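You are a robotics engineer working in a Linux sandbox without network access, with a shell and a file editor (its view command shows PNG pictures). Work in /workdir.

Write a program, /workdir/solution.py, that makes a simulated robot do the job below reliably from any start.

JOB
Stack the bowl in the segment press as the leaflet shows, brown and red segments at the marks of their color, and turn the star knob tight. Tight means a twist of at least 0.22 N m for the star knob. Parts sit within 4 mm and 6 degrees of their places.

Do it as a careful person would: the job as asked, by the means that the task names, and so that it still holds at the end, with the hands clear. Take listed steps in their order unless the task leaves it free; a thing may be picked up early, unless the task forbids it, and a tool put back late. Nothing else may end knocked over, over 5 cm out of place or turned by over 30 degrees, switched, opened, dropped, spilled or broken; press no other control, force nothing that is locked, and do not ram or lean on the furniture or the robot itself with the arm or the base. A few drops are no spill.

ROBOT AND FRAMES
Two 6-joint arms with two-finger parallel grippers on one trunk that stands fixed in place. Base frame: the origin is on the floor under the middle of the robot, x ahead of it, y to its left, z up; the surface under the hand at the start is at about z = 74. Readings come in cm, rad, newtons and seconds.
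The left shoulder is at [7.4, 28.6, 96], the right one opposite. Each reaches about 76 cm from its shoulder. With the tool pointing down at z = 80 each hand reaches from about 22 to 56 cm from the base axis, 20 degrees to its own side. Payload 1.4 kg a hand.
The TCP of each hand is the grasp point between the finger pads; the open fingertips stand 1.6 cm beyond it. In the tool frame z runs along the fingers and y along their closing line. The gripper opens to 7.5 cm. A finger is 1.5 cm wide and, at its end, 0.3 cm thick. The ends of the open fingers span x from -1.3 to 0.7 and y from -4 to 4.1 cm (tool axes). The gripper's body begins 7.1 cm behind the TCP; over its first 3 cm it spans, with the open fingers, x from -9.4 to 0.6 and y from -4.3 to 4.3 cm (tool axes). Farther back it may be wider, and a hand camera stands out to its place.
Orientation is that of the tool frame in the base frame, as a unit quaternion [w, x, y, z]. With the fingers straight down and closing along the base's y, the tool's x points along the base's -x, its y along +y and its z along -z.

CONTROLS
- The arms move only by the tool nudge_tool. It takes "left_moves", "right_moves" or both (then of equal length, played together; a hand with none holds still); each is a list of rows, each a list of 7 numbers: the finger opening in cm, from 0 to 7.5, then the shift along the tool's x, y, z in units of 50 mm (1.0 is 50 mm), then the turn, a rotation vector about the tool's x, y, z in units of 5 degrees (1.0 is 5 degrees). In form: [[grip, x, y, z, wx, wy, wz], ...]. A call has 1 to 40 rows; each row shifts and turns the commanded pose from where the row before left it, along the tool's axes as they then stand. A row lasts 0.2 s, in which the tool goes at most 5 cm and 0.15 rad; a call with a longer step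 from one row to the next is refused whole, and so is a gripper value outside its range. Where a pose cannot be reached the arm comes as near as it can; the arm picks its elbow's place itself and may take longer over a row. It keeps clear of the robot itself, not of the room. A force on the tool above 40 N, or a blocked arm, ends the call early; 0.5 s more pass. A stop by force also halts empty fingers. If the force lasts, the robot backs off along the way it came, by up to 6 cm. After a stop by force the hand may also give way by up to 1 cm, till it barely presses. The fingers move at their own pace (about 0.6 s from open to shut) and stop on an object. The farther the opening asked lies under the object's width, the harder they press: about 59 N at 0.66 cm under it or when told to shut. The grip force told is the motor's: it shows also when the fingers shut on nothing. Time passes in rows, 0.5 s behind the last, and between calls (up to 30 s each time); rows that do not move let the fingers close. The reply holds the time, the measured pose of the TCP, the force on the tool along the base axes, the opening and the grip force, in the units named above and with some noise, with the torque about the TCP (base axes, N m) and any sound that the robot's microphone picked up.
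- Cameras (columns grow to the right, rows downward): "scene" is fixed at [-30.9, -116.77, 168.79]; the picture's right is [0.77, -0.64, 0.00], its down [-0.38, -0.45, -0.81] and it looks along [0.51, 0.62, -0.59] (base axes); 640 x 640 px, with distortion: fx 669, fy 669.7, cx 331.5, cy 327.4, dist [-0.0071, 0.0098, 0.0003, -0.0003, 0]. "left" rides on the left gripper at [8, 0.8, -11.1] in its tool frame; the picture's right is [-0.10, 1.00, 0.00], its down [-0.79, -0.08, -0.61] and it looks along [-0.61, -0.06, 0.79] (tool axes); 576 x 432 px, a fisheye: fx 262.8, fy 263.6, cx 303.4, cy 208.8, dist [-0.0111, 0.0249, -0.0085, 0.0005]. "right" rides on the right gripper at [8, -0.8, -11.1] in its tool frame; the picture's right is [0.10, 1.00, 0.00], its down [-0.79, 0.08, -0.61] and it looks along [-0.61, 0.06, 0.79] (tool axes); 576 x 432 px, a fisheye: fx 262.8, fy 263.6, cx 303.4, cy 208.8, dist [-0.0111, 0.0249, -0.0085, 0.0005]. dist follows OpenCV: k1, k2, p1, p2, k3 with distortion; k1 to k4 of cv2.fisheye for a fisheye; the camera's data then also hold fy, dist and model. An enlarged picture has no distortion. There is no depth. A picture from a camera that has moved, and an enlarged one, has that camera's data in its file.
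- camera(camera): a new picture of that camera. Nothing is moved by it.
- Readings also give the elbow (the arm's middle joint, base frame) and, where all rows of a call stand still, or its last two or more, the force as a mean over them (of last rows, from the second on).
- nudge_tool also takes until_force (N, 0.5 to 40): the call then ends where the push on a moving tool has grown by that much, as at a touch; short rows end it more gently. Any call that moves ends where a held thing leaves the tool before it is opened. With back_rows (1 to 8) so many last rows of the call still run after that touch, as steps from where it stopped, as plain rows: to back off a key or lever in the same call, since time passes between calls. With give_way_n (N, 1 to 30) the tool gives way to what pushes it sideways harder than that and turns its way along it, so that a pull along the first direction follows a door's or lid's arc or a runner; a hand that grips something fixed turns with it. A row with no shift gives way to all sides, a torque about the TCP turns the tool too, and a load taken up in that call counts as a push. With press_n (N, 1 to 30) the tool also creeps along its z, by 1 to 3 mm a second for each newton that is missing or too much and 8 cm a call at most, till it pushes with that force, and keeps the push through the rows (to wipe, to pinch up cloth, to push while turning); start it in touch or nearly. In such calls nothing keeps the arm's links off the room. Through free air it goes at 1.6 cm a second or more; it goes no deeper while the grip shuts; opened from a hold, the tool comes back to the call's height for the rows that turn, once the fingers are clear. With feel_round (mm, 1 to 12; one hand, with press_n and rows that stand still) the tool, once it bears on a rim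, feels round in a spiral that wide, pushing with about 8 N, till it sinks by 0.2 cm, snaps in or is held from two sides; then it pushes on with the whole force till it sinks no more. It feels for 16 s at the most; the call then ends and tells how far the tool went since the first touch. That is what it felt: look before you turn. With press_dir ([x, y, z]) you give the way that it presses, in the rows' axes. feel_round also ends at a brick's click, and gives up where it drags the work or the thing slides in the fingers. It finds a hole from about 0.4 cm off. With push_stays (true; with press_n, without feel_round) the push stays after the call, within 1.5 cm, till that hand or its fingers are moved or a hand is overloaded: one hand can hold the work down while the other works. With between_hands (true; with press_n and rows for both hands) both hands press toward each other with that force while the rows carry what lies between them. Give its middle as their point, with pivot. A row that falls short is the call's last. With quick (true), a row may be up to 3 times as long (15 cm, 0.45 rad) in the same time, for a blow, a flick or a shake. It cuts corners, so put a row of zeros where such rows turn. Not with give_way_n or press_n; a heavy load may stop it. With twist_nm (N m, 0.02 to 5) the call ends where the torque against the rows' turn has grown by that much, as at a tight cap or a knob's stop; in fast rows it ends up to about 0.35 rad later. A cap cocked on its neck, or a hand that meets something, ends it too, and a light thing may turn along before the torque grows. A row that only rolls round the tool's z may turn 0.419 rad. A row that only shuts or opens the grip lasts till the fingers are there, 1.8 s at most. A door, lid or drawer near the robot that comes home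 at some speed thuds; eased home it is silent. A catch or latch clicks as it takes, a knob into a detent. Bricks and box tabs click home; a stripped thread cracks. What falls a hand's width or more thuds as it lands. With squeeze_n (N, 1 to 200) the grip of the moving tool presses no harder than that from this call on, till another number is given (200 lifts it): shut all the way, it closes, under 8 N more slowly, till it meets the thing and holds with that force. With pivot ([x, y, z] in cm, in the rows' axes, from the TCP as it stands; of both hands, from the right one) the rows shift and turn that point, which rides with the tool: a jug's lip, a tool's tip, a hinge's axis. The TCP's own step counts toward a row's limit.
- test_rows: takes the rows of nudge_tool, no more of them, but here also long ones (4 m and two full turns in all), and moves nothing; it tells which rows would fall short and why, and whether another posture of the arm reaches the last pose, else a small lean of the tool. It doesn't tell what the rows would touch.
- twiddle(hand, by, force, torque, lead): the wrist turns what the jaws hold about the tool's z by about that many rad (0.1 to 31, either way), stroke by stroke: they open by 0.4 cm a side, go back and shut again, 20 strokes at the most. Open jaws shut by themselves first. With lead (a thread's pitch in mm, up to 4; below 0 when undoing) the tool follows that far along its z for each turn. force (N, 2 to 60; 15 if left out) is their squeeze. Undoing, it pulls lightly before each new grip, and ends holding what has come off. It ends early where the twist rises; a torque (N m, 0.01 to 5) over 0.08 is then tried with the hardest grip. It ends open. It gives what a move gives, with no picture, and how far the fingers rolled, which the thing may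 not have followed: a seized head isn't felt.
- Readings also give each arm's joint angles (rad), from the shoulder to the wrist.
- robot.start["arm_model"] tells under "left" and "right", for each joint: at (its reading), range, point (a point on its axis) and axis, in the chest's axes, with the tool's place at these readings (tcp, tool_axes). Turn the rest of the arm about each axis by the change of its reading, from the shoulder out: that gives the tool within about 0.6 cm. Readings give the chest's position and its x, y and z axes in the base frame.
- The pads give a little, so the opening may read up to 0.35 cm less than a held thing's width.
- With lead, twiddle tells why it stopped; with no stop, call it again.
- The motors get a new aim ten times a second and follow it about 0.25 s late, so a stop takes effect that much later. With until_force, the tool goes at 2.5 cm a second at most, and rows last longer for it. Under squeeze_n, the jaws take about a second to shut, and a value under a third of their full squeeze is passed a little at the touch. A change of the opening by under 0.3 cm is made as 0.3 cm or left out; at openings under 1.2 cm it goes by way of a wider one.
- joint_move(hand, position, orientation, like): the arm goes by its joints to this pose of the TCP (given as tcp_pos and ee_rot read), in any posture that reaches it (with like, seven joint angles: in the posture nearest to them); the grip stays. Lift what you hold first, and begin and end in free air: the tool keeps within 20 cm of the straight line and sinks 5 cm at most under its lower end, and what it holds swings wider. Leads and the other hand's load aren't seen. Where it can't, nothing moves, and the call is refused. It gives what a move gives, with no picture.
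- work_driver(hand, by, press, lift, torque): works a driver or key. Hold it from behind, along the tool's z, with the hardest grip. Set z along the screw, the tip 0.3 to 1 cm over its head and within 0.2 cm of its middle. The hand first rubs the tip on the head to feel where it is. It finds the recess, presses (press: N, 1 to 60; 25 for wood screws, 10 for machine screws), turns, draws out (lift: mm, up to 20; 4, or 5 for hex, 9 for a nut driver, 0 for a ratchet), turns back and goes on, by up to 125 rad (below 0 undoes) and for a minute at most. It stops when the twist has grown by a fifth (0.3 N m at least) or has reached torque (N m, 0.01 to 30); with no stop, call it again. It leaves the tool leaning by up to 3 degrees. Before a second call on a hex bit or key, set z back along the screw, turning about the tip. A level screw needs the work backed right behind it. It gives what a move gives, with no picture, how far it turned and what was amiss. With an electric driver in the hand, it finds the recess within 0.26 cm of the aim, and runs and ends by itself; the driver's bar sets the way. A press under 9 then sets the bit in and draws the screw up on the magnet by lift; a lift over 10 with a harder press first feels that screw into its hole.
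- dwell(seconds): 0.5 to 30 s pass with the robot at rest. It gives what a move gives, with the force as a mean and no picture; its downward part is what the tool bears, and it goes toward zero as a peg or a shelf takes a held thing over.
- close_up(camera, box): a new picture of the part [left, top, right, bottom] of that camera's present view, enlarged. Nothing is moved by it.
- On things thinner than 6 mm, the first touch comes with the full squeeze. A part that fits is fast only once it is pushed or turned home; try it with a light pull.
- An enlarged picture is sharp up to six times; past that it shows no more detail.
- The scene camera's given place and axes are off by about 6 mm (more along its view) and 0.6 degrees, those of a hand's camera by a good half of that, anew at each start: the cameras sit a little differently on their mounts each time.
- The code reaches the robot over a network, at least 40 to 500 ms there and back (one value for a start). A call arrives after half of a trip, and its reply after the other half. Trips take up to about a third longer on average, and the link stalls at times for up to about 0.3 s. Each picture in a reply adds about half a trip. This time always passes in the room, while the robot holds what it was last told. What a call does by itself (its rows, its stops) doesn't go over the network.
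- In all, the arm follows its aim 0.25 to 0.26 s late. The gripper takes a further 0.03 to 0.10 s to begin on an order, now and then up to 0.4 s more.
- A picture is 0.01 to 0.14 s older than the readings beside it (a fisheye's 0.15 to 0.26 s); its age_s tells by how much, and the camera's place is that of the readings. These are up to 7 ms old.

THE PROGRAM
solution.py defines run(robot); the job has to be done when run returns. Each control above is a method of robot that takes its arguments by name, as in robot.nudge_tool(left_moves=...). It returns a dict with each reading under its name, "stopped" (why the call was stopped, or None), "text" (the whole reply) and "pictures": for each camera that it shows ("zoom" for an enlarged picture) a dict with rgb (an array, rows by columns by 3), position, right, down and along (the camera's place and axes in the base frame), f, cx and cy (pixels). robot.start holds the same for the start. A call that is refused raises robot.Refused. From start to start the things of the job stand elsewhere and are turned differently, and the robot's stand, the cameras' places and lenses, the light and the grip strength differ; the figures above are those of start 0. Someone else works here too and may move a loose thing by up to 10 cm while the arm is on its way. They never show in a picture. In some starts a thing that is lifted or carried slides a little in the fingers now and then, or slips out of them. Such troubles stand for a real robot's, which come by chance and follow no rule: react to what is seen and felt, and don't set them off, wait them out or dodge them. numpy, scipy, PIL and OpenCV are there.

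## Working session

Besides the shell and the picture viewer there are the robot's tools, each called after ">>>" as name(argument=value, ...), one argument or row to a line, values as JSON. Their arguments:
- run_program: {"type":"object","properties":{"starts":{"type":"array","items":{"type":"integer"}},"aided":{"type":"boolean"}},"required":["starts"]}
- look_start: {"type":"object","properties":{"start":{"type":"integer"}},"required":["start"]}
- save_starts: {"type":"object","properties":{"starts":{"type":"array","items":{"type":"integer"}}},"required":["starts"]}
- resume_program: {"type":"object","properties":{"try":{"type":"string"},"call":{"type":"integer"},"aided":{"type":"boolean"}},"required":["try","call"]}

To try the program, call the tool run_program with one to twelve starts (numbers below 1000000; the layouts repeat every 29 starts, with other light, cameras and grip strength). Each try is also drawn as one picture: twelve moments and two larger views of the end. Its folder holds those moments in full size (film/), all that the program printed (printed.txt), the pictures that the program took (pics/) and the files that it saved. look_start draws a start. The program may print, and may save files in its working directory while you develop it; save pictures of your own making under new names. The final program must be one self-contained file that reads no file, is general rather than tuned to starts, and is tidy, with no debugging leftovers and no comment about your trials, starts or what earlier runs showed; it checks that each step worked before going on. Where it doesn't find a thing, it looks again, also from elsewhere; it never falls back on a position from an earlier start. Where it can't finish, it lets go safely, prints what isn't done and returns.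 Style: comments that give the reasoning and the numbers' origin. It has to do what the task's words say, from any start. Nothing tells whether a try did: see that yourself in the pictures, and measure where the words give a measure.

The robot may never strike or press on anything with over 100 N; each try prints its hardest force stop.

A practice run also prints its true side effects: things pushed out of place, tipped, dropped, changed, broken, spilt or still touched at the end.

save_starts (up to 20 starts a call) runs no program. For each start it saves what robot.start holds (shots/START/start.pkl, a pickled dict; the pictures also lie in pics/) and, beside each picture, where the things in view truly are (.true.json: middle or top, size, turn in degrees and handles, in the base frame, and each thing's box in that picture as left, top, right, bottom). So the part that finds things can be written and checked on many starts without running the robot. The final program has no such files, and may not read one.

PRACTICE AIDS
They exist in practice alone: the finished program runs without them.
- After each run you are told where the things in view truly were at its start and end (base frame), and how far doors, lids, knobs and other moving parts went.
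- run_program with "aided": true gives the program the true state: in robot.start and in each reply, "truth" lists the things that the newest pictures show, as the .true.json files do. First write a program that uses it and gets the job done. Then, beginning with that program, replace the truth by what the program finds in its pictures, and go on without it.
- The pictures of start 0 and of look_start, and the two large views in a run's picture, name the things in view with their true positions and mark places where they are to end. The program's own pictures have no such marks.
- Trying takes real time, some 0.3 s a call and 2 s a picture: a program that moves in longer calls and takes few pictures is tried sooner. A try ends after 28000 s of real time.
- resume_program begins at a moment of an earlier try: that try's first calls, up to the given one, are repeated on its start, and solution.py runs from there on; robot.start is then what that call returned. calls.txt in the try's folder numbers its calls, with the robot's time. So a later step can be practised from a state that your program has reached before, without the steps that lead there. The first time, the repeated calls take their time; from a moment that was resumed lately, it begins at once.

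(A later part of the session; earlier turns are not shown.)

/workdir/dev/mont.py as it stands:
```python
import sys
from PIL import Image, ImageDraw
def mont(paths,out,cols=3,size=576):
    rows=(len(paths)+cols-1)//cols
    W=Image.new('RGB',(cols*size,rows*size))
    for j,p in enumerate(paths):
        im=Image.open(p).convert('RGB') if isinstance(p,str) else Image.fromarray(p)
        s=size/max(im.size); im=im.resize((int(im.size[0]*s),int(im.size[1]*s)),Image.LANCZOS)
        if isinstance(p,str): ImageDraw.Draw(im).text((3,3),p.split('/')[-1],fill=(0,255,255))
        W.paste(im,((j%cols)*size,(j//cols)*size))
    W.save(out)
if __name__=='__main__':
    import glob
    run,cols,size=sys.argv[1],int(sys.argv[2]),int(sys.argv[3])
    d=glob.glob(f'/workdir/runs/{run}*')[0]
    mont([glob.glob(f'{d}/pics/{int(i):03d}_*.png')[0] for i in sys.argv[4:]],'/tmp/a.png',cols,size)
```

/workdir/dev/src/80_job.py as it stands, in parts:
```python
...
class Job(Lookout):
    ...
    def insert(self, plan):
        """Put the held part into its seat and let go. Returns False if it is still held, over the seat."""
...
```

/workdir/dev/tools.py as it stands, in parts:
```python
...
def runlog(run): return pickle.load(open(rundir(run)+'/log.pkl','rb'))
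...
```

>>> run_program(
  starts=[0,1,2,5,9,11],
  aided=true,
)

```text
start 0: the program ran to its end; ended at 3588 s after 2904 calls; force stops 1, the hardest at 40 N; side effects: none; picture: runs/012_start0/film.png
truly, at the start (base frame, cm): segment press middle [38.7, -20.0, 83.3], turned -90.0 degrees; maple segment middle [31.5, -5.0, 76.6], turned -95.0 degrees; walnut segment middle [31.5, 8.6, 76.6], turned -88.0 degrees; maple segment middle [31.5, 1.8, 76.6], turned -92.0 degrees; padauk segment middle [26.0, 25.8, 75.5], turned -153.0 degrees; maple segment middle [37.7, -5.0, 76.6], turned -89.0 degrees; walnut segment middle [39.1, 9.6, 76.6], turned 113.0 degrees; maple segment middle [37.7, 1.8, 76.6], turned -86.0 degrees; padauk segment middle [36.2, 19.8, 76.6], turned -17.0 degrees; maple segment middle [43.9, -5.0, 76.6], turned -94.0 degrees; walnut segment middle [43.9, 8.6, 76.6], turned -87.0 degrees; maple segment middle [43.9, 1.8, 76.6], turned -91.0 degrees; padauk segment middle [41.8, 17.2, 76.6], turned 99.0 degrees; centering spider middle [53.4, 2.5, 79.0], turned 40.0 degrees; large walnut ring middle [37.3, -40.0, 76.4], turned -90.0 degrees; middle maple ring middle [45.4, -59.5, 76.4], turned -35.0 degrees
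truly, at the end (base frame, cm): segment press middle [42.8, -19.8, 83.3], turned -85.0 degrees; maple segment middle [31.5, -5.0, 76.6], turned -95.0 degrees; walnut segment middle [36.7, -17.1, 79.1], turned 65.0 degrees; maple segment middle [31.5, 1.8, 76.6], turned -92.0 degrees; padauk segment middle [26.0, 25.8, 75.5], turned -153.0 degrees; maple segment middle [37.7, -5.0, 76.6], turned -89.0 degrees; walnut segment middle [48.1, -16.1, 79.1], turned -55.0 degrees; maple segment middle [37.7, 1.8, 76.6], turned -86.0 degrees; padauk segment middle [42.2, -13.2, 79.1], turned 5.0 degrees; maple segment middle [43.9, -5.0, 76.6], turned -94.0 degrees; walnut segment middle [38.7, -35.4, 77.0], turned -165.0 degrees; maple segment middle [43.9, 1.8, 76.6], turned -91.0 degrees; padauk segment middle [49.5, -5.8, 76.6], turned -55.0 degrees; centering spider middle [53.4, 2.5, 79.0], turned 40.0 degrees; large walnut ring middle [41.9, -44.5, 76.4], turned -88.0 degrees; middle maple ring middle [45.5, -59.5, 76.4], turned -35.0 degrees
Not done: no way was found to bring a padauk segment to the press

start 1: the program ran to its end; ended at 278 s after 143 calls; force stops 0; side effects: none; picture: runs/012_start1/film.png
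truly, at the start (base frame, cm): segment press middle [38.7, -20.0, 83.3], turned -90.0 degrees; maple segment middle [25.6, -4.8, 75.5], turned -109.0 degrees; walnut segment middle [29.8, 9.7, 76.6], turned 45.0 degrees; maple segment middle [31.5, -0.1, 76.6], turned -91.0 degrees; padauk segment middle [30.0, 15.6, 76.6], turned 150.0 degrees; maple segment middle [37.7, -5.0, 76.6], turned -89.0 degrees; walnut segment middle [35.8, 10.0, 76.6], turned -97.0 degrees; maple segment middle [36.8, 2.9, 76.6], turned 57.0 degrees; padauk segment middle [37.8, 22.7, 76.6], turned -34.0 degrees; maple segment middle [42.9, -7.0, 76.6], turned -34.0 degrees; walnut segment middle [43.9, 8.6, 76.6], turned -87.0 degrees; maple segment middle [42.7, 1.7, 76.6], turned -79.0 degrees; padauk segment middle [43.9, 15.4, 76.6], turned -95.0 degrees; centering spider middle [53.7, 3.4, 79.0], turned 149.0 degrees; large walnut ring middle [37.3, -40.0, 76.4], turned -90.0 degrees; middle maple ring middle [43.5, -62.5, 76.4], turned -2.0 degrees
truly, at the end (base frame, cm): segment press middle [38.7, -20.0, 83.3], turned -90.0 degrees; maple segment middle [25.6, -4.8, 75.5], turned -109.0 degrees; walnut segment middle [29.8, 9.7, 76.6], turned 45.0 degrees; maple segment middle [31.5, -0.1, 76.6], turned -91.0 degrees; padauk segment middle [30.0, 15.6, 76.6], turned 150.0 degrees; maple segment middle [37.7, -5.0, 76.6], turned -89.0 degrees; walnut segment middle [35.8, 10.0, 76.6], turned -97.0 degrees; maple segment middle [36.8, 2.9, 76.6], turned 58.0 degrees; padauk segment middle [37.8, 22.7, 76.6], turned -34.0 degrees; maple segment middle [42.9, -7.0, 76.6], turned -33.0 degrees; walnut segment middle [43.9, 8.6, 76.6], turned -87.0 degrees; maple segment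 middle [42.7, 1.7, 76.6], turned -79.0 degrees; padauk segment middle [43.9, 15.4, 76.6], turned -95.0 degrees; centering spider middle [39.7, -19.4, 82.1], turned 31.0 degrees; large walnut ring middle [37.3, -40.0, 76.4], turned -90.0 degrees; middle maple ring middle [43.5, -62.5, 76.4], turned -2.0 degrees
Not done: no way was found to bring a washer to the press

start 2: the program ran to its end; ended at 2435 s after 1851 calls; force stops 0; side effects: wj segment is still touched; picture: runs/012_start2/film.png
truly, at the start (base frame, cm): segment press middle [38.7, -20.0, 83.3], turned -90.0 degrees; maple segment middle [33.0, -6.1, 76.6], turned 160.0 degrees; walnut segment middle [31.5, 8.6, 76.6], turned -88.0 degrees; maple segment middle [24.7, 2.8, 75.2], turned 73.0 degrees; padauk segment middle [35.8, 22.4, 76.6], turned -99.0 degrees; maple segment middle [37.7, -5.0, 76.6], turned -89.0 degrees; walnut segment middle [37.7, 8.6, 76.6], turned -93.0 degrees; maple segment middle [37.7, 1.8, 76.6], turned -86.0 degrees; padauk segment middle [37.7, 15.4, 76.6], turned -90.0 degrees; maple segment middle [44.6, -2.1, 76.6], turned 71.0 degrees; walnut segment middle [45.1, 13.3, 76.6], turned 38.0 degrees; maple segment middle [43.7, 4.1, 76.6], turned -2.0 degrees; padauk segment middle [42.8, 25.8, 75.2], turned 19.0 degrees; centering spider middle [57.1, 3.9, 79.0], turned -107.0 degrees; large walnut ring middle [31.1, -38.7, 76.4], turned 179.0 degrees; middle maple ring middle [44.6, -58.6, 76.4], turned -165.0 degrees
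truly, at the end (base frame, cm): segment press middle [38.9, -20.0, 83.3], turned -90.0 degrees; maple segment middle [33.0, -6.1, 76.6], turned 160.0 degrees; walnut segment middle [33.1, -16.8, 79.1], turned 60.0 degrees; maple segment middle [24.7, 2.8, 75.2], turned 73.0 degrees; padauk segment middle [33.1, -23.4, 79.1], turned 120.0 degrees; maple segment middle [37.7, -5.0, 76.6], turned -89.0 degrees; walnut segment middle [44.6, -16.7, 79.1], turned -59.0 degrees; maple segment middle [37.7, 1.8, 76.6], turned -86.0 degrees; padauk segment middle [38.9, -13.4, 79.1], turned 0.0 degrees; maple segment middle [44.6, -2.1, 76.6], turned 71.0 degrees; walnut segment middle [40.0, -26.0, 81.8], turned 180.0 degrees; maple segment middle [43.7, 4.1, 76.6], turned -2.0 degrees; padauk segment middle [42.8, 25.8, 75.2], turned 19.0 degrees; centering spider middle [57.1, 3.9, 79.0], turned -107.0 degrees; large walnut ring middle [31.1, -38.7, 76.4], turned 179.0 degrees; middle maple ring middle [44.6, -58.6, 76.4], turned -165.0 degrees
Not done: no place was found for the walnut segment in the hand

start 5: the program ran to its end; ended at 247 s after 112 calls; force stops 0; side effects: none; picture: runs/012_start5/film.png
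truly, at the start (base frame, cm): segment press middle [36.3, -21.6, 83.3], turned -92.0 degrees; maple segment middle [29.6, -6.4, 76.6], turned -97.0 degrees; walnut segment middle [28.7, 8.1, 76.6], turned 8.0 degrees; maple segment middle [29.8, 0.4, 76.6], turned -94.0 degrees; padauk segment middle [28.3, 16.0, 76.6], turned -160.0 degrees; maple segment middle [35.8, -6.6, 76.6], turned -91.0 degrees; walnut segment middle [36.2, 7.0, 76.6], turned -95.0 degrees; maple segment middle [34.8, -0.7, 76.6], turned -167.0 degrees; padauk segment middle [37.3, 16.0, 76.6], turned 54.0 degrees; maple segment middle [42.0, -6.8, 76.6], turned -96.0 degrees; walnut segment middle [42.4, 6.8, 76.6], turned -89.0 degrees; maple segment middle [40.4, 0.5, 76.6], turned -71.0 degrees; padauk segment middle [43.2, 24.2, 75.2], turned -164.0 degrees; centering spider middle [58.6, -3.5, 79.0], turned -91.0 degrees; large walnut ring middle [34.3, -41.6, 76.4], turned -92.0 degrees; middle maple ring middle [41.5, -57.3, 76.4], turned -92.0 degrees
truly, at the end (base frame, cm): segment press middle [36.3, -21.6, 83.3], turned -92.0 degrees; maple segment middle [29.6, -6.4, 76.6], turned -97.0 degrees; walnut segment middle [28.7, 8.1, 76.6], turned 8.0 degrees; maple segment middle [29.8, 0.4, 76.6], turned -94.0 degrees; padauk segment middle [28.3, 16.0, 76.6], turned -160.0 degrees; maple segment middle [35.8, -6.6, 76.6], turned -91.0 degrees; walnut segment middle [36.2, 7.0, 76.6], turned -95.0 degrees; maple segment middle [34.8, -0.7, 76.6], turned -167.0 degrees; padauk segment middle [37.3, 16.0, 76.6], turned 54.0 degrees; maple segment middle [42.0, -6.8, 76.6], turned -96.0 degrees; walnut segment middle [42.4, 6.8, 76.6], turned -89.0 degrees; maple segment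 middle [40.4, 0.5, 76.6], turned -71.0 degrees; padauk segment middle [43.2, 24.2, 75.2], turned -164.0 degrees; centering spider middle [34.7, -21.1, 82.3], turned 30.0 degrees; large walnut ring middle [34.3, -41.6, 76.4], turned -92.0 degrees; middle maple ring middle [41.5, -57.3, 76.4], turned -92.0 degrees
Not done: no way was found to bring a washer to the press

start 9: the program ran to its end; ended at 288 s after 133 calls; force stops 0; side effects: none; picture: runs/012_start9/film.png
truly, at the start (base frame, cm): segment press middle [37.2, 32.6, 83.3], turned -89.0 degrees; maple segment middle [29.6, 47.4, 76.6], turned -94.0 degrees; walnut segment middle [29.3, 61.0, 76.6], turned -87.0 degrees; maple segment middle [29.4, 54.2, 76.6], turned -91.0 degrees; padauk segment middle [31.0, 72.4, 76.6], turned 180.0 degrees; maple segment middle [35.8, 47.5, 76.6], turned -88.0 degrees; walnut segment middle [36.9, 66.3, 76.6], turned 68.0 degrees; maple segment middle [37.3, 58.3, 76.6], turned -93.0 degrees; padauk segment middle [39.7, 73.7, 76.6], turned -3.0 degrees; maple segment middle [42.0, 47.7, 76.6], turned -93.0 degrees; walnut segment middle [41.7, 61.3, 76.6], turned -86.0 degrees; maple segment middle [41.8, 54.5, 76.6], turned -90.0 degrees; padauk segment middle [41.5, 68.1, 76.6], turned -94.0 degrees; centering spider middle [57.2, 59.8, 79.0], turned 7.0 degrees; large walnut ring middle [36.2, 12.5, 76.4], turned -89.0 degrees; middle maple ring middle [44.8, -6.1, 76.4], turned -18.0 degrees
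truly, at the end (base frame, cm): segment press middle [37.2, 32.6, 83.3], turned -89.0 degrees; maple segment middle [29.6, 47.4, 76.6], turned -94.0 degrees; walnut segment middle [29.3, 61.0, 76.6], turned -87.0 degrees; maple segment middle [29.4, 54.2, 76.6], turned -91.0 degrees; padauk segment middle [31.0, 72.4, 76.6], turned 180.0 degrees; maple segment middle [35.8, 47.5, 76.6], turned -88.0 degrees; walnut segment middle [37.0, 66.3, 76.6], turned 68.0 degrees; maple segment middle [37.3, 58.3, 76.6], turned -93.0 degrees; padauk segment middle [39.7, 73.7, 76.6], turned -3.0 degrees; maple segment middle [42.0, 47.7, 76.6], turned -93.0 degrees; walnut segment middle [41.7, 61.3, 76.6], turned -86.0 degrees; maple segment middle [41.8, 54.5, 76.6], turned -90.0 degrees; padauk segment middle [41.5, 68.1, 76.6], turned -94.0 degrees; centering spider middle [40.5, 33.4, 82.1], turned 36.0 degrees; large walnut ring middle [36.2, 12.5, 76.4], turned -89.0 degrees; middle maple ring middle [44.8, -6.1, 76.4], turned -18.0 degrees
Not done: no way was found to bring a washer to the press

start 11: the program ran to its end; ended at 216 s after 119 calls; force stops 0; side effects: none; picture: runs/012_start11/film.png
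truly, at the start (base frame, cm): segment press middle [38.7, -20.0, 83.3], turned -90.0 degrees; maple segment middle [33.2, -4.6, 76.6], turned 118.0 degrees; walnut segment middle [30.3, 7.2, 76.6], turned -57.0 degrees; maple segment middle [31.5, 1.8, 76.6], turned -92.0 degrees; padauk segment middle [30.4, 21.7, 76.6], turned -169.0 degrees; maple segment middle [37.7, -5.0, 76.6], turned -89.0 degrees; walnut segment middle [38.9, 9.5, 76.6], turned -116.0 degrees; maple segment middle [39.0, 0.8, 76.6], turned -38.0 degrees; padauk segment middle [35.8, 15.4, 76.6], turned 39.0 degrees; maple segment middle [43.9, -5.0, 76.6], turned -94.0 degrees; walnut segment middle [43.9, 8.6, 76.6], turned -87.0 degrees; maple segment middle [43.9, 1.8, 76.6], turned -91.0 degrees; padauk segment middle [42.9, 18.3, 76.6], turned -171.0 degrees; centering spider middle [63.2, 2.5, 79.0], turned -10.0 degrees; large walnut ring middle [37.3, -40.0, 76.4], turned -90.0 degrees; middle maple ring middle [46.5, -63.7, 76.3], turned -107.0 degrees
truly, at the end (base frame, cm): segment press middle [38.7, -20.0, 83.3], turned -90.0 degrees; maple segment middle [33.2, -4.6, 76.6], turned 118.0 degrees; walnut segment middle [30.3, 7.2, 76.6], turned -57.0 degrees; maple segment middle [31.5, 1.8, 76.6], turned -92.0 degrees; padauk segment middle [30.4, 21.7, 76.6], turned -169.0 degrees; maple segment middle [37.7, -5.0, 76.6], turned -89.0 degrees; walnut segment middle [38.9, 9.5, 76.6], turned -116.0 degrees; maple segment middle [39.0, 0.8, 76.6], turned -38.0 degrees; padauk segment middle [35.8, 15.4, 76.6], turned 39.0 degrees; maple segment middle [43.9, -5.0, 76.6], turned -94.0 degrees; walnut segment middle [43.9, 8.6, 76.6], turned -87.0 degrees; maple segment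 middle [43.9, 1.8, 76.6], turned -91.0 degrees; padauk segment middle [42.9, 18.3, 76.6], turned -171.0 degrees; centering spider middle [39.8, -19.5, 82.1], turned 30.0 degrees; large walnut ring middle [37.3, -40.0, 76.4], turned -90.0 degrees; middle maple ring middle [46.5, -63.7, 76.3], turned -107.0 degrees
Not done: no way was found to bring a washer to the press
```

```bash
cd /workdir; for s in 1 9; do echo == $s; cut -c1-220 runs/012_start$s/trace.txt | head -48; done
```

```text
== 1
   9.3 z0 mount left True [-2.   0.1  2.3 -6.   1.2  2.5]
  31.9 z7 mount right True [ 2.4  0.6  2.8 -1.1  2.1 -3.9]
  87.5 z21 press [ 38.3 -19.9  75.5] 90.2 board [ 48.2 -19.7] [20.2 43.5]
  87.5 z21 map wr[ 37 -40]t0 mr[ 43 -62]t0 pr[ 64 -60]t0 ss[54  3]t0 bd[ 59 -17]t0 ms[36  3]t1 ms[25 -5]t89 ms[37 -5]t1 ms[31  0]t0 ms[42  2]t0 ms[43 -7]t1 ws[35 10]t0 ws[29 10]t0 ws[43  9]t1 ps[37 23]t0 ps[29 16]t1 ps[4
  87.5 z21 PLAN [call 45] spider [53.7  3.2 78.8] t0 lean 40 pinch 1 left -> seat 60 effort 0 lean 40 cost 19 cpu 24 wall 103
 112.1 z22    refit TARGET spider [53.7  3.2 78.8] 0.88 [4.4 0.2 0.5 0.4 0.4 0.8]
 121.7 z23    held 0.25 228 [ 4.3 -9.6  9.4 -0.3 27.1  0.3] open 0.53
 121.7 z23 REPLAN False
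 121.7 z23   -> left -> [55.4 -0.1] t15 effort 1 lean 50
 126.0 z24    held 0.38 222 [-3.6 -1.6  1.9 -1.1 -1.6 -1.5] open 0.53
 133.5 z25    refit TARGET spider [54.9 -0.3 79. ] 0.86 [27.8 24.1 -2.2  0.5  0.3 -5.4]
 133.5 z25 PLAN [call 59] spider [57.7  2.2 78.8] t1 lean 30 pinch 1 right -> seat 60 effort 0 lean 30 cost 17 cpu 25 wall 137
 148.1 z26    refit TARGET spider [57.7  2.2 78.8] 0.79 [ 1.6  0.9  6.7 -0.2 -0.3 -0.3]
 148.1 z26 PICK FAILED 2.4
 148.1 z26 PLAN [call 62] spider [57.8  2.2 79.5] t0 lean 35 pinch 0 right -> seat 60 effort 0 lean 35 cost 17 cpu 26 wall 145
 150.2 z27    refit TARGET spider [57.8  2.2 79.5] 0.82 [ 1.2 -0.3  0.6  0.1 -0.1 -0.5]
 162.7 z28    held 0.24 275 [-0. -0. -0. -0.  0.  0.] open 0.53
 162.7 z28 REPLAN False
 162.7 z28   -> right -> [ 52.9 -44.7] t15 effort 1 lean 20
 170.8 z29    held 0.17 309 [-0.  0.  0.  0. -0.  0.] open 0.53
 177.6 z30    refit TARGET spider [ 52.5 -45.   79. ] 0.89 [-22.1  -3.1   3.3  -0.6  -0.1   0.3]
 177.6 z30 PLAN [call 78] spider [ 50.3 -45.3  79.4] t1 lean 5 pinch 1 right -> seat 60 effort 0 lean 5 cost 10 cpu 27 wall 176
 182.3 z31    refit TARGET spider [ 50.3 -45.3  79.4] 0.82 [-2.   2.4  0.1 -0.  -0.   0.1]
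 194.5 z32    held 0.69 308 [ 0.8 -0.1 -0.   0.2 -0.2 -0.2] open 0.53
 201.7 z34 gate [ 2.2 -0.1 -8.9  0.4  0.1 -0.1]
 203.6 z35 gate [ 0.7  0.2 -6.4  0.5 -0.1 -0.1]
 205.4 z36 gate [-0.8  0.1 -3.3  0.5  0.1 -0.1]
 207.3 z37 gate [-0.   0.5  1.4  0.4 -0.7 -0.4]
 210.1 z37   step [-0.2 -0.1  2.4  0.3 -0.3  0.2] [8.2 0.5 1.2]
 210.1 z38 down [-0.2 -0.2  2.2  0.2 -0.3  0.2] [8.2 0.5 1.2]
 215.2 z39 seat [ 0.3 -0.2 -3.8 -0.3  0.2  0.1] [-0.2  1.5  6.7]
 217.5 z40 seat [ 0.3 -0.2 -3.8 -0.3  0.3  0.1] [-0.  -0.7  8. ]
 219.9 z41 seat [ 0.3 -0.3 -3.8 -0.3  0.3  0.1] [-0.4 -1.1  8.2]
 225.2 z42 LEFT spider [-0.5 -0.1 -3.4 -0.  -0.  -1.1] 0.76
 225.2 z42 PLAN [call 109] base disc [ 59.2 -17.1  77.2] t0 lean 10 pinch 0 right -> seat 0 effort 0 lean 10 cost 13 cpu 30 wall 239
 237.0 z43    refit TARGET base disc [ 59.2 -17.1  77.2] 0.91 [ 0.  -0.6  4.5  0.5  0.7  0. ]
 249.1 z44    held 0.75 296 [ 0.7 -0.1  0.5 -0.1 -0.  -0. ] open 4.69
 255.1 z46 gate [ 2.4 -0.2 -7.   0.3 -0.8  0. ]
 256.9 z47 gate [ 0.6 -0.2 -4.3  0.1  0.1  0. ]
 258.9 z48 gate [ 0.6 -0.4 -4.1  0.2  0.1  0. ]
 260.7 z49 gate [ 0.5  0.5  0.   0.7 -0.3  0. ]
 262.5 z50 gate [ 0.1  0.1  0.2  0.7 -0.   0. ]
 265.1 z50   step [-0.5  0.3 -1.4  0.7  0.5  0. ] [ 0.6 -0.5  2.7]
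 265.1 z51 down [-0.5  0.2 -1.   0.7  0.4  0. ] [ 0.6 -0.5  2.7]
 268.3 z52 seat [-0.7  0.7 -5.1  0.4  0.6 -0. ] [1.4 2.6 7.7]
 270.1 z53 seat [-0.7  0.7 -5.2  0.5  0.7  0. ] [-0.6  1.5  8.1]
 271.9 z54 seat [-0.7  0.8 -5.1  0.4  0.7 -0. ] [-0.6  1.4  7.9]
 277.3 z55 LEFT base disc [-1.2  1.1 -5.2 -0.8 -0.7  0. ] 0.75
== 9
  13.6 z0 mount left True [ 4.7 -1.1 -4.7  8.  -1.3 -2.3]
  36.1 z7 mount right True [-2.1  0.6  2.6  4.5  1.4  1.5]
 107.3 z21 press [36.7 32.4 75.5] 91.16 board [46.3 32.7] [20.1 43.6]
 107.3 z21 map wr[36 12]t1 mr[44 -7]t1 pr[ 68 -10]t12 ss[56 60]t0 bd[59 37]t0 ms[41 55]t0 ms[37 59]t0 ms[35 48]t0 ms[29 54]t0 ms[42 48]t0 ms[29 48]t0 ws[37 67]t0 ws[41 61]t0 ws[29 61]t0 ps[31 73]t1 ps[40 75]t1 ps[41 69]t
 107.3 z21 PLAN [call 47] spider [55.7 59.8 79.1] t0 lean 30 pinch 1 left -> seat 60 effort 0 lean 30 cost 15 cpu 22 wall 105
 141.3 z22    refit TARGET spider [55.7 59.8 79.1] 0.84 [ 1.3 -1.4  5.5  0.  -0.5 -0.3]
 153.7 z23    held 0.17 240 [-0. -0. -0.  0.  0.  0.] open 0.53
 153.7 z23 REPLAN False
 153.7 z23   -> left -> [55.5 23.7] t15 effort 1 lean 15
 163.0 z24    held 0.16 168 [ 0. -0.  0.  0. -0.  0.] open 0.53
 170.5 z25    refit TARGET spider [55.1 23.6 79. ] 0.81 [-24.2  -4.    3.1  -0.1  -0.1   0.1]
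 170.5 z25 PLAN [call 65] spider [52.7 23.2 79.4] t0 lean 0 pinch 1 left -> seat 60 effort 0 lean 0 cost 11 cpu 24 wall 152
 179.1 z26    refit TARGET spider [52.7 23.2 79.4] 0.85 [-0.8  0.9  0.5  0.3 -0.1 -0. ]
 191.9 z27    held 0.1 362 [ 0.  0. -0.  0. -0. -0.] open 0.53
 202.9 z28    held 0.18 311 [0. 0. 0. 0. 0. 0.] open 0.53
 202.9 z28    press left 0.54 692 [ 0.7 -0.5  0.3 -0.1 -0.1  0.1]
 205.5 z29    held 0.19 413 [ 0.  0. -0.  0.  0.  0.] open 0.53
 205.5 z29    press left 0.53 698 [ 0.4 -0.6 -0.2 -0.1 -0.1  0.1]
 205.5 z29 gate [  0.3   1.6 -10.4   0.4  -0.2   0.4]
 207.9 z30    held 0.17 346 [-0. -0.  0.  0.  0.  0.] open 0.53
 207.9 z30    press left 0.54 469 [ 0.  -0.6 -0.2  0.   0.  -0. ]
 207.9 z30 gate [ 0.5  0.7 -5.4 -0.1 -0.1 -0.2]
 210.3 z31    held 0.18 323 [ 0.  0.  0. -0.  0.  0.] open 0.53
 210.3 z31    press left 0.53 699 [ 0.2 -0.2 -0.1 -0.   0.  -0. ]
 210.3 z31 gate [ 0.2  0.6 -2.5 -0.1 -0.1 -0.2]
 212.8 z32    held 0.19 390 [ 0. -0.  0. -0. -0.  0.] open 0.53
 212.8 z32    press left 0.52 700 [ 0.3 -0.2  0.1 -0.2 -0.   0.1]
 212.8 z32 gate [ 0.5  0.   0.8  0.  -0.6  0. ]
 215.3 z33    held 0.16 265 [ 0.  0.  0.  0. -0.  0.] open 0.53
 215.3 z33    press left 0.54 468 [ 0.4  0.2 -0.  -0.1  0.  -0.1]
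 215.3 z33 gate [ 0.1 -0.8  1.  -0.2 -0.7  0.3]
 217.6 z34    held 0.2 327 [-0. -0. -0.  0.  0. -0.] open 0.53
 217.6 z34    press left 0.52 469 [-0.3 -0.3  0.  -0.2  0.1  0. ]
 217.6 z34 gate [ 0.6 -0.  -0.9 -0.4 -0.3  0.2]
 220.0 z35    held 0.17 311 [-0.  0. -0.  0. -0. -0.] open 0.53
 220.0 z35    press left 0.53 699 [-0.4 -0.1  0.1 -0.1  0.1  0. ]
 220.0 z35 gate [-0.1  0.1 -0.8 -0.3 -0.1  0.2]
 223.1 z35   step [ 2.1  0.3  1.8 -0.3 -0.1  0.2] [ 8.4 -0.7  1.3]
 223.1 z36    held 0.2 415 [ 0.  0.  0. -0.  0.  0.] open 0.53
 223.1 z36    press left 0.53 469 [-0.4  0.2  0.2 -0.1  0.1  0. ]
 223.1 z36 down [ 2.1  0.1  1.7 -0.3 -0.1  0.3] [ 8.4 -0.7  1.3]
 228.8 z37    held 0.18 358 [-0.  0. -0.  0.  0.  0.] open 0.53
 228.8 z37 seat [ 5.1 -0.7 -3.8 -0.2 -0.7 -0.1] [-0.2 -1.5  7.8]
 231.1 z38    held 0.14 362 [-0. -0. -0. -0.  0.  0.] open 0.53
 231.1 z38 seat [ 3.3 -0.8 -3.7 -0.2 -0.5 -0.1] [-8.6 -0.6  3.1]
 233.3 z39    held 0.17 338 [-0.  0. -0.  0.  0.  0.] open 0.53
 233.3 z39 seat [ 3.1 -0.9 -3.7 -0.2 -0.5 -0.1] [-0.3 -1.4  7.2]
 238.2 z40 LEFT spider [-0.3 -3.6  4.5 -2.7 -1.3  3.1] 0.19
```

```bash
cd /workdir; cut -c1-200 runs/012_start2/trace.txt | head -70; tail -1 runs/012_start0/trace.txt
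```

```text
   8.6 z0 mount left True [ 3.2  1.8  0.8 -1.8 -0.2 -0.2]
  29.1 z7 mount right True [ 2.8  4.  -3.8  2.9 -0.3 -2.8]
  89.2 z21 press [ 38.3 -20.3  75.5] 89.68 board [ 48.  -20.3] [20.  43.3]
  89.2 z21 map wr[ 30 -39]t0 mr[ 44 -59]t0 pr[ 62 -60]t1 ss[57  5]t0 bd[ 55 -22]t0 ms[24  3]t90 ms[43  4]t0 ms[37  2]t0 ms[37 -5]t1 ms[44 -2]t1 ms[33 -6]t1 ws[37  8]t0 ws[31  8]t0 ws[45 13]t0 ps[37 15
  89.2 z21 PLAN [call 45] walnut segment [31.1  8.5 76.4] t0 lean 0 pinch 0 right -> seat 180 effort 0 lean 0 cost 10 cpu 20 wall 101
 122.1 z22    refit TARGET walnut segment [31.1  8.5 76.4] 0.97 [-1.5  3.   6.9  0.9  0.1  0.2]
 133.5 z23    held 0.92 122 [ 0.8  0.   2.8 -0.3 -0.2 -0. ] open 2.35
 147.7 z25 gate [ 2.   0.5 -8.6 -0.6 -0.6 -0.1]
 149.2 z26 gate [ 1.8  0.3 -7.1  0.1 -0.6  0.2]
 150.7 z27 gate [-0.3  0.2 -2.8  0.7 -0.9  0.6]
 153.2 z27   step [-0.6 -1.9 -0.3  0.6  0.4 -0.6] [ 0.4 -0.8  3.4]
 153.2 z28 down [ 0.1 -0.7 -0.7 -0.4 -0.2 -1.5] [ 0.4 -0.8  3.4]
 156.9 z29 LEFT walnut segment [ 4.8  0.3 -6.8  1.8 -5.1 -0.4] 0.79
 156.9 z29 PLAN [call 70] walnut segment [ 37.8 -27.   79.9] t5 lean 2 pinch 0 right -> seat 180 effort 0 lean 5 cost 10 cpu 22 wall 150
 158.4 z30    refit TARGET walnut segment [ 37.8 -27.   79.9] 0.8 [-0.1 -0.4 -0.2 -0.4 -0.3 -0. ]
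 168.3 z31    held 0.88 120 [-6.  -0.3  7.8  1.  -5.5  0.2] open 2.35
 172.0 z33 gate [ 1.5  0.5 -9.   0.2 -0.4  0.1]
 173.6 z34 gate [ 1.   0.3 -6.7 -0.  -0.1  0.3]
 175.0 z35 gate [ 0.6  0.7 -3.1  0.8 -0.7 -0.1]
 176.5 z36 gate [-0.5 -0.6 -0.6  0.6 -0.6  0.2]
 178.0 z37    held 0.69 104 [ 1.8 -0.4 -2.3  0.2  0.6 -1.5] open 2.35
 178.0 z37 gate [ 1.1  0.4 -1.8  0.8 -1.1 -2.2]
 180.3 z38    held 0.79 105 [ 2.6 -0.1 -3.3 -2.3  2.1 -0.1] open 2.35
 180.3 z38 gate [ 4.9 -0.6 -2.  -2.2 -2.6 -0.2]
 182.6 z39    held 0.83 107 [-4.5  0.4  5.6  2.2 -2.6  1.7] open 2.35
 182.6 z39 gate [-4.1 -0.2  4.   1.9  2.6  1.9]
 185.7 z39   step [-3.9  0.8 -8.2 -0.   2.6  0.5] [-5.4  0.6  9.3]
 187.0 z39   step [-3.8  0.7 -8.2 -0.1  2.5  0.5] [-6.4  0.4  8.8]
 187.0 z40    held 0.75 104 [ 1.3 -0.3 -1.7  0.1  0.4 -1.7] open 2.35
 187.0 z40 down [ -2.5   0.6 -10.    0.1   2.3  -1.2] [-6.4  0.4  8.8]
 188.7 z41    held 0.77 111 [-2.2  0.8  3.  -2.2 -0.7  0.6] open 2.35
 188.7 z41 gate [-4.7 -1.7 -6.4 -2.3  0.4  0.8]
 191.0 z42 gate [-0.3  2.3 -6.   0.   0.4  0.2]
 192.6 z43    held 0.85 109 [ 1.2 -0.6 -1.7  1.7  0.5  0.9] open 2.35
 192.6 z43 gate [ 2.3  0.5 -5.5  1.8 -0.5  1.1]
 194.9 z44    held 0.73 105 [ 0.7  0.1 -1.  -1.8  0.1 -2.3] open 2.35
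 194.9 z44 gate [-3.2 -0.9 -2.2 -1.7  0.2 -2.4]
 197.2 z45    held 0.79 106 [-1.3  0.1  1.8  1.7  0.5  2.2] open 2.35
 197.2 z45 gate [-2.3  1.4  1.8  0.8 -1.1  2.2]
 199.6 z46    held 0.87 105 [ 5.8 -0.5 -7.3 -2.9  3.  -1.1] open 2.35
 199.6 z46 gate [ 7.   0.6 -6.4 -2.9 -4.7 -1. ]
 202.1 z47    held 0.72 106 [ 1.3 -0.4 -1.9  1.2  1.6 -0.1] open 2.35
 202.1 z47 gate [ 3.5  0.4 -3.9  0.7 -2.1  0.3]
 204.4 z47   step [  4.5   0.2 -15.8   0.9  -0.    0.2] [ 4.8 -0.4  7.2]
 206.6 z47   step [  5.1   1.2 -13.1   1.2  -0.2   0.2] [-6.1 -1.8 13.3]
 206.6 z48    held 0.76 106 [ 0.8  0.2 -2.4 -0.2 -2.5  1.7] open 2.35
 206.6 z48 down [  5.8   1.  -15.4   0.9   2.4   1.9] [-6.1 -1.8 13.3]
 208.3 z49    held 0.65 104 [-3.6  0.5  4.4 -1.2 -3.5 -1. ] open 2.35
 208.3 z49 gate [-3.2 -0.2 -4.3 -1.2  3.4 -0.9]
 210.6 z50    held 0.8 111 [-5.5  1.   6.8 -0.9 -4.5 -0.1] open 2.35
 210.6 z50 gate [-8.9  0.4 -1.3 -1.3  4.6  0.1]
 212.7 z51 gate [-1.1 -0.8 -3.4  0.3 -0.  -0.1]
 214.2 z52 gate [-0.6 -0.4 -2.7  0.3  0.1  0.1]
 215.7 z53    held 0.82 118 [ 2.6  0.1 -2.6 -0.8  3.4  0.2] open 2.35
 215.7 z53 gate [ 4.  -0.  -2.3 -0.3 -3.9  0.3]
 218.2 z54    held 0.87 109 [-2.9  0.1  2.7 -0.2 -3.3 -0.4] open 2.35
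 218.2 z54 gate [-4.5  0.6  3.  -0.1  3.4 -1. ]
 220.7 z55 gate [-0.9  0.5  0.   1.   0.6 -0.5]
 223.3 z55   step [ 2.  -0.5 -7.1  1.  -0.6 -0.3] [-6.7 -1.8  5.8]
 224.5 z55   step [ 1.7 -0.6 -7.   1.  -0.6 -0.2] [-6.3 -1.7  5.3]
 224.5 z56 down [ 2.5  0.3 -7.9  1.6 -1.2  0. ] [-6.3 -1.7  5.3]
 226.8 z57 gate [-0.4 -0.5 -9.5 -0.5  0.4 -0.3]
 228.5 z58 gate [ 0.7 -0.2 -7.1 -0.8 -0.  -0.1]
 230.0 z59 gate [ 2.1  0.4 -3.9 -0.  -0.6  0.8]
 231.6 z60 gate [-3.4 -0.5 -0.6 -0.  -0.6  0.3]
 233.3 z61 gate [ 0.7 -0.2  0.2  0.3  0.5  0.3]
 234.8 z62 gate [-0.3  0.5  0.4  1.3  0.1  0.3]
 236.3 z63    held 0.86 106 [ 0.1  0.2 -0.3 -1.6 -0.5 -1. ] open 2.35
 236.3 z63 gate [-0.1 -1.4  0.  -1.7  0.4 -0.9]
 239.2 z63   step [-0.8 -1.7 -7.4 -1.5  0.4  0.7] [-4.4  0.5  7.7]
3588.1 z1302 END cpu 273.81 wall 5360.39
```

```bash
cd /workdir/dev; python3 show.py 12_2 4 330 crop=180,280,400,500 raw 23 28 29 37 fit 23 28 29 37 raw 38 39 46 50 fit 38 39 46 50; python3 - <<'E'
import sys; sys.path.insert(0,'/workdir/dev')
from tools import *
L=runlog('12_2')
for l in L:
    if l['what']=='view' and l['zoom'] in (28,29,30,31,37,38,39):
        print(l['zoom'],[(t['centre'],t['yaw'],t['tilt']) for t in (l['truth'] or []) if 'walnut seg' in t['name'] and t['centre'][1]<-15])
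E
```

```text
28 [([38.7, -26.6, 79.3], -180.0, 1)]
29 [([38.7, -26.6, 79.1], 180.0, 0)]
30 [([38.7, -26.6, 79.1], 180.0, 0)]
31 [([38.7, -26.6, 83.5], -179.0, 3)]
37 [([38.8, -26.6, 80.3], -179.0, 1)]
38 [([38.7, -26.5, 80.0], 179.0, 1)]
39 [([39.1, -26.5, 80.0], 179.0, 3)]
```

View /tmp/a.png

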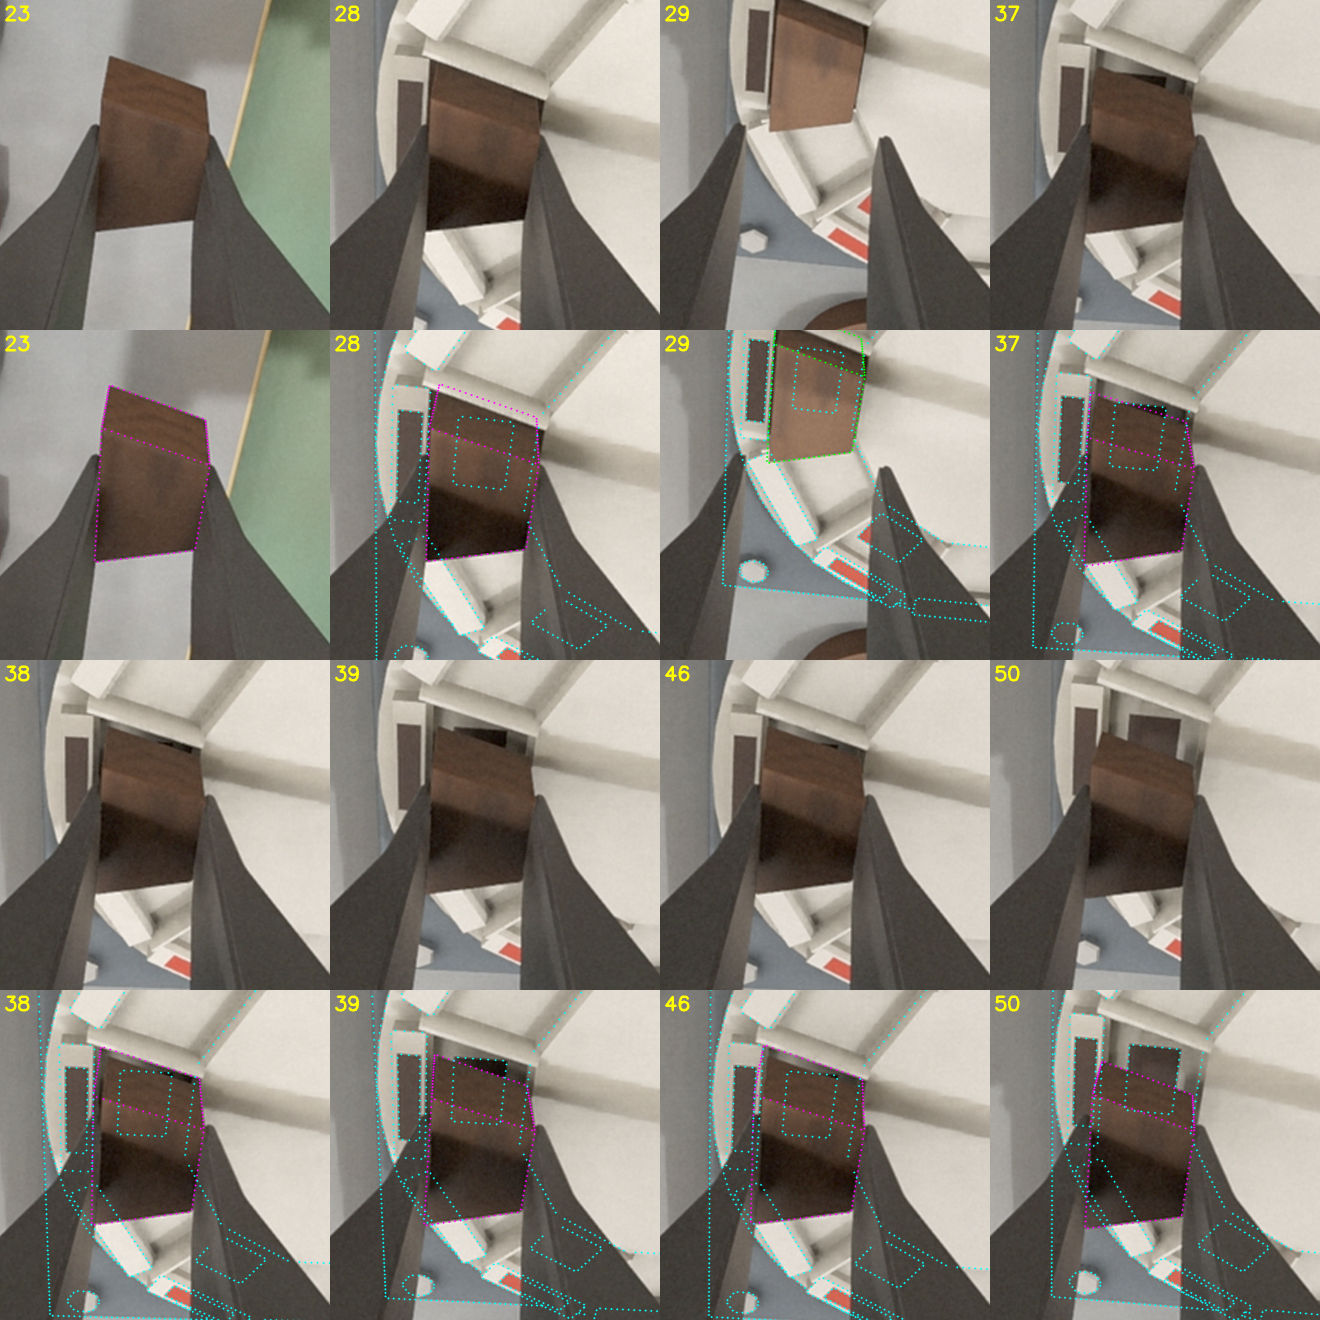

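```bash
cd /workdir/dev; python3 show.py 12_1 3 430 23 28 32 41 44 54; cp /tmp/a.png /tmp/b.png; python3 show.py 12_9 3 430 23 27 35; python3 -c "
from PIL import Image; import numpy as np
Image.fromarray(np.vstack([np.array(Image.open(p)) for p in ('/tmp/b.png','/tmp/a.png')])).save('/tmp/a.png')"; for s in 1 5 9 11; do grep -A8 -E 'LEFT base' ../runs/012_start$s/trace.txt | cut -c1-150; grep map ../runs/012_start$s/trace.txt | grep -o 'sk.*'; done
```

```text
 277.3 z55 LEFT base disc [-1.2  1.1 -5.2 -0.8 -0.7  0. ] 0.75
 277.3 z55 END cpu 35.6 wall 306.13
sk[ 29 -61]t0 ww[ 28 -52]t1
 246.1 z46 LEFT base disc [ 1.1  0.  -5.9 -0.8 -1.8 -0. ] 0.85
 246.1 z46 END cpu 34.84 wall 267.07
sk[ 28 -62]t0 ww[ 28 -54]t0
 287.1 z51 LEFT base disc [-0.1  0.6 -5.5 -1.1  2.1  0. ] 0.75
 287.1 z51 END cpu 39.2 wall 306.19
sk[ 29 -14]t0 ww[28 -2]t0
 215.7 z49 LEFT base disc [-0.5  1.1 -5.2 -0.8 -0.4  0. ] 0.7
 215.7 z49 END cpu 30.24 wall 267.49
sk[ 26 -62]t52 ww[ 31 -53]t0
```

View /tmp/a.png

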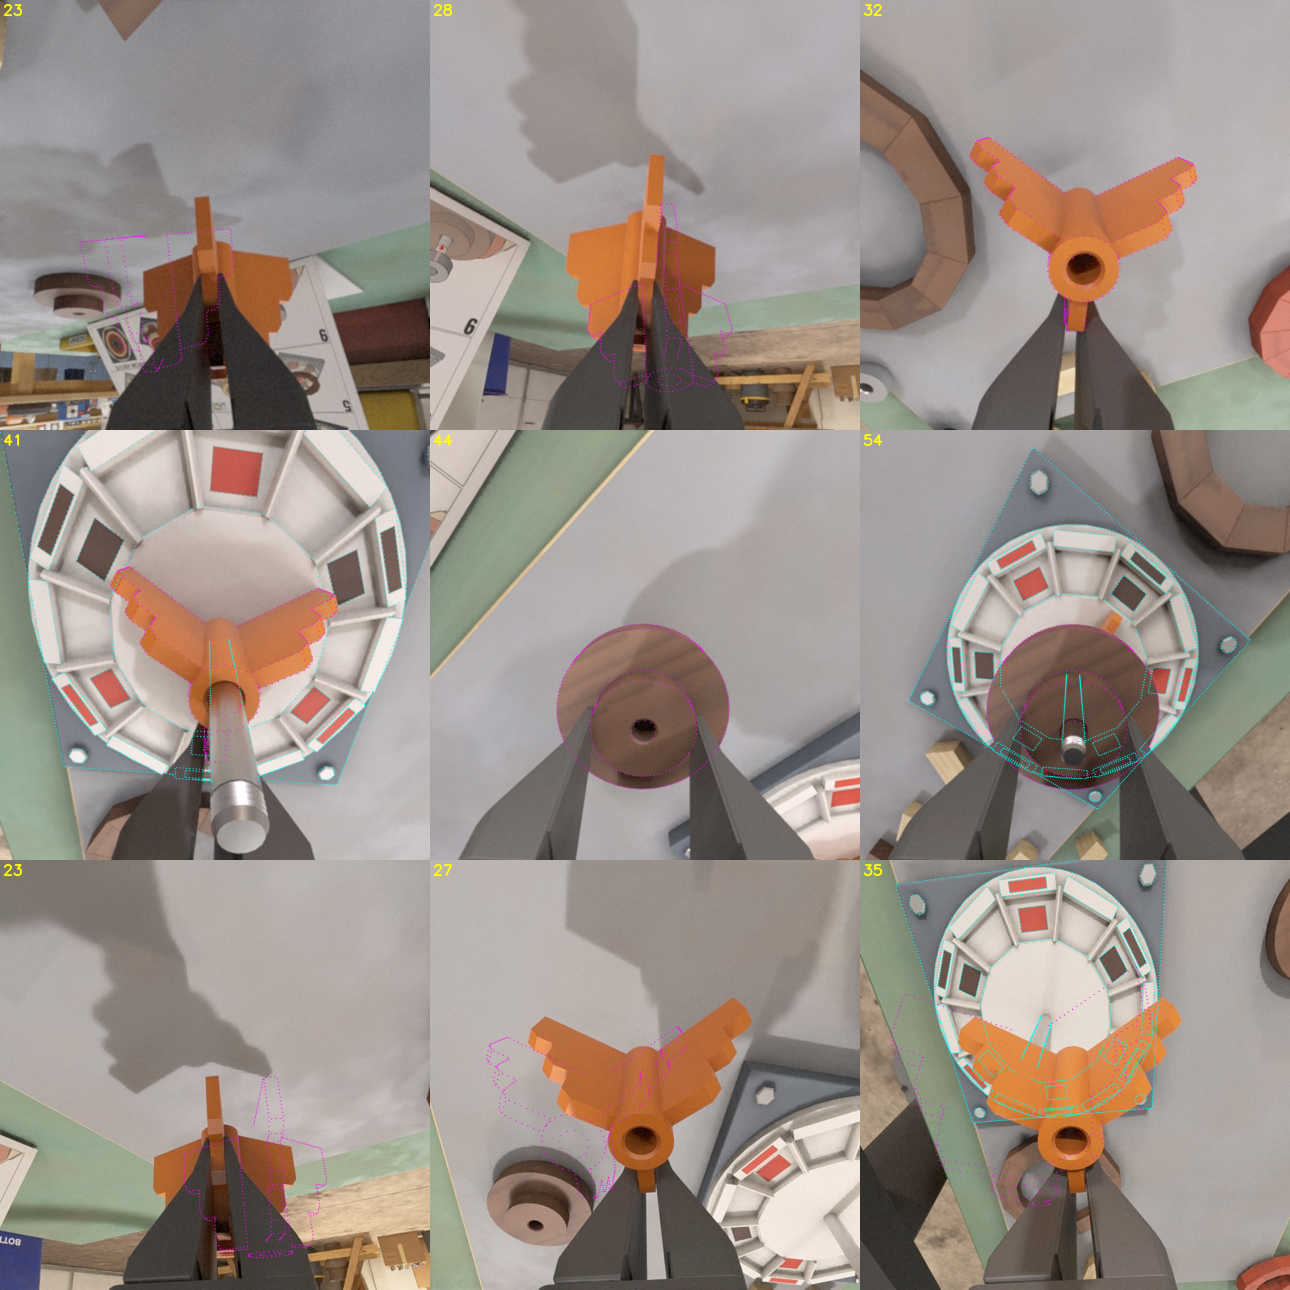

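```bash
cd /workdir; grep -nE '!!|SLIP|HUNT|NO ROUTE|NOT SEEN|  ->' runs/012_start0/trace.txt | cut -c1-260 | head -30; n=$(grep -n 'force' runs/012_start0/trace.txt | head -1 | cut -d: -f1); sed -n "$((n-8)),$((n+6))p" runs/012_start0/trace.txt | cut -c1-200;  grep -E '!!' runs/012_start{1,2,5,9,11}/trace.txt | cut -c1-260 | head
```

```text
129: 332.1 z101    !! nudge_tool stopped in row 2 (right hand): the force on the tool passed its limit at 40 N (the readings are from after the stop); the commanded pose is now the measured one | stops so far: 1, the hardest at 40 N stopped in row 2 (right han
158: 369.5 z118   -> right -> [ 51.9 -28. ] t0 effort 1 lean 5
256: 577.2 z182    !! nudge_tool stopped in row 1 (right hand): the held thing left the tool; the commanded pose is now the measured one | stops so far: 1, the hardest at 40 N stopped in row 1 (right hand): the held thing left the tool; the commanded pose is n
328: 718.9 z231   -> right -> [ 53.5 -19. ] t0 effort 1 lean 15
437: 905.7 z297   -> right -> [ 53.4 -26.3] t20 effort 1 lean 20
557:1089.0 z373   -> right -> [ 53.4 -26.5] t20 effort 1 lean 25
809:1465.7 z530   -> right -> [ 53.5 -26.5] t5 effort 1 lean 15
870:1569.5 z572   -> right -> [ 53.5 -26.5] t0 effort 1 lean 5
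996:1759.9 z645   -> right -> [ 36.8 -39.9] t5 effort 1 lean 15
1000:1773.6 z647 HUNT walnut segment [ 36.4 -39.7  76.6]
1001:1812.8 z662   -> True
1007:1836.3 z665   -> left -> [32.8 11.1] t20 effort 1 lean 15
1009:1845.8 z667 HUNT walnut segment [ 36.4 -39.7  76.6]
1010:1887.3 z682   -> True
1025:1938.4 z694 HUNT walnut segment [ 36.4 -39.7  76.6]
1026:1974.6 z709   -> True
1041:2007.5 z721 HUNT walnut segment [ 36.4 -39.7  76.6]
1042:2042.0 z736   -> True
1064:2089.8 z750 HUNT walnut segment [ 36.4 -39.7  76.6]
1065:2123.1 z765   -> True
1088:2169.8 z779 HUNT walnut segment [ 36.4 -39.7  76.6]
1089:2203.8 z794   -> True
1099:2231.3 z802 HUNT walnut segment [ 36.4 -39.7  76.6]
1100:2266.6 z817   -> True
1115:2300.5 z829 HUNT walnut segment [ 36.4 -39.7  76.6]
1116:2335.3 z844   -> True
1129:2368.0 z854 HUNT walnut segment [ 36.4 -39.7  76.6]
1130:2399.9 z869   -> True
1178:2476.2 z900 HUNT walnut segment [ 36.4 -39.7  76.6]
1179:2518.3 z915   -> True
 323.7 z98    held 0.75 95 [  3.6  -1.7 -11.   -4.2 -13.6   2. ] open 2.33
 323.7 z98 gate [-10.6   0.4 -22.4  -3.7  17.7   4.8]
 326.2 z99 gate [  1.2  -1.  -12.5  -2.8  12.5   0.8]
 327.8 z100 gate [  1.1  -1.3 -14.3  -2.2  10.6  -0.8]
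 330.1 z100   step [  2.5  -1.1 -25.   -0.9   7.7  -0.4] [-10.3  -1.6  15.8]
 332.1 z100   step [ -1.1  -1.2 -13.9   0.1   7.8  -0. ] [-34.   -3.9  19.8]
 332.1 z101    held 0.66 100 [ 4.2  1.  -6.8 -1.5 -0.4  0.7] open 2.36
 332.1 z101 down [  0.3  -2.4 -22.1  -0.6   8.    1.3] [-34.   -3.9  19.8]
 332.1 z101    !! nudge_tool stopped in row 2 (right hand): the force on the tool passed its limit at 40 N (the readings are from after the stop); the commanded pose is now the measured one | stops so
 334.8 z102    held 0.81 122 [-8.6  1.1 15.2  6.7 33.4  0.3] open 2.36
 334.8 z102 gate [  5.4  -0.8   6.7   5.6 -25.1   0.5]
 338.8 z103 gate [22.4  3.5 -2.2  1.3  0.1 -0.3]
 340.4 z104 gate [ 5.4  1.   0.8  0.4 -1.1  0.1]
 341.8 z105 gate [ 0.4  0.9 -0.8  0.8 -0.9 -0.4]
 343.2 z106 gate [ 0.7 -0.6 -1.3  0.2 -0.9 -0.4]
runs/012_start2/trace.txt: 432.9 z122    !! nudge_tool stopped in row 1 (right hand): the held thing left the tool; the commanded pose is now the measured one | stopped in row 1 (right hand): the held thing left the tool; the commanded pose is now the measured
runs/012_start11/trace.txt: 136.4 z32    !! nudge_tool None | 
```

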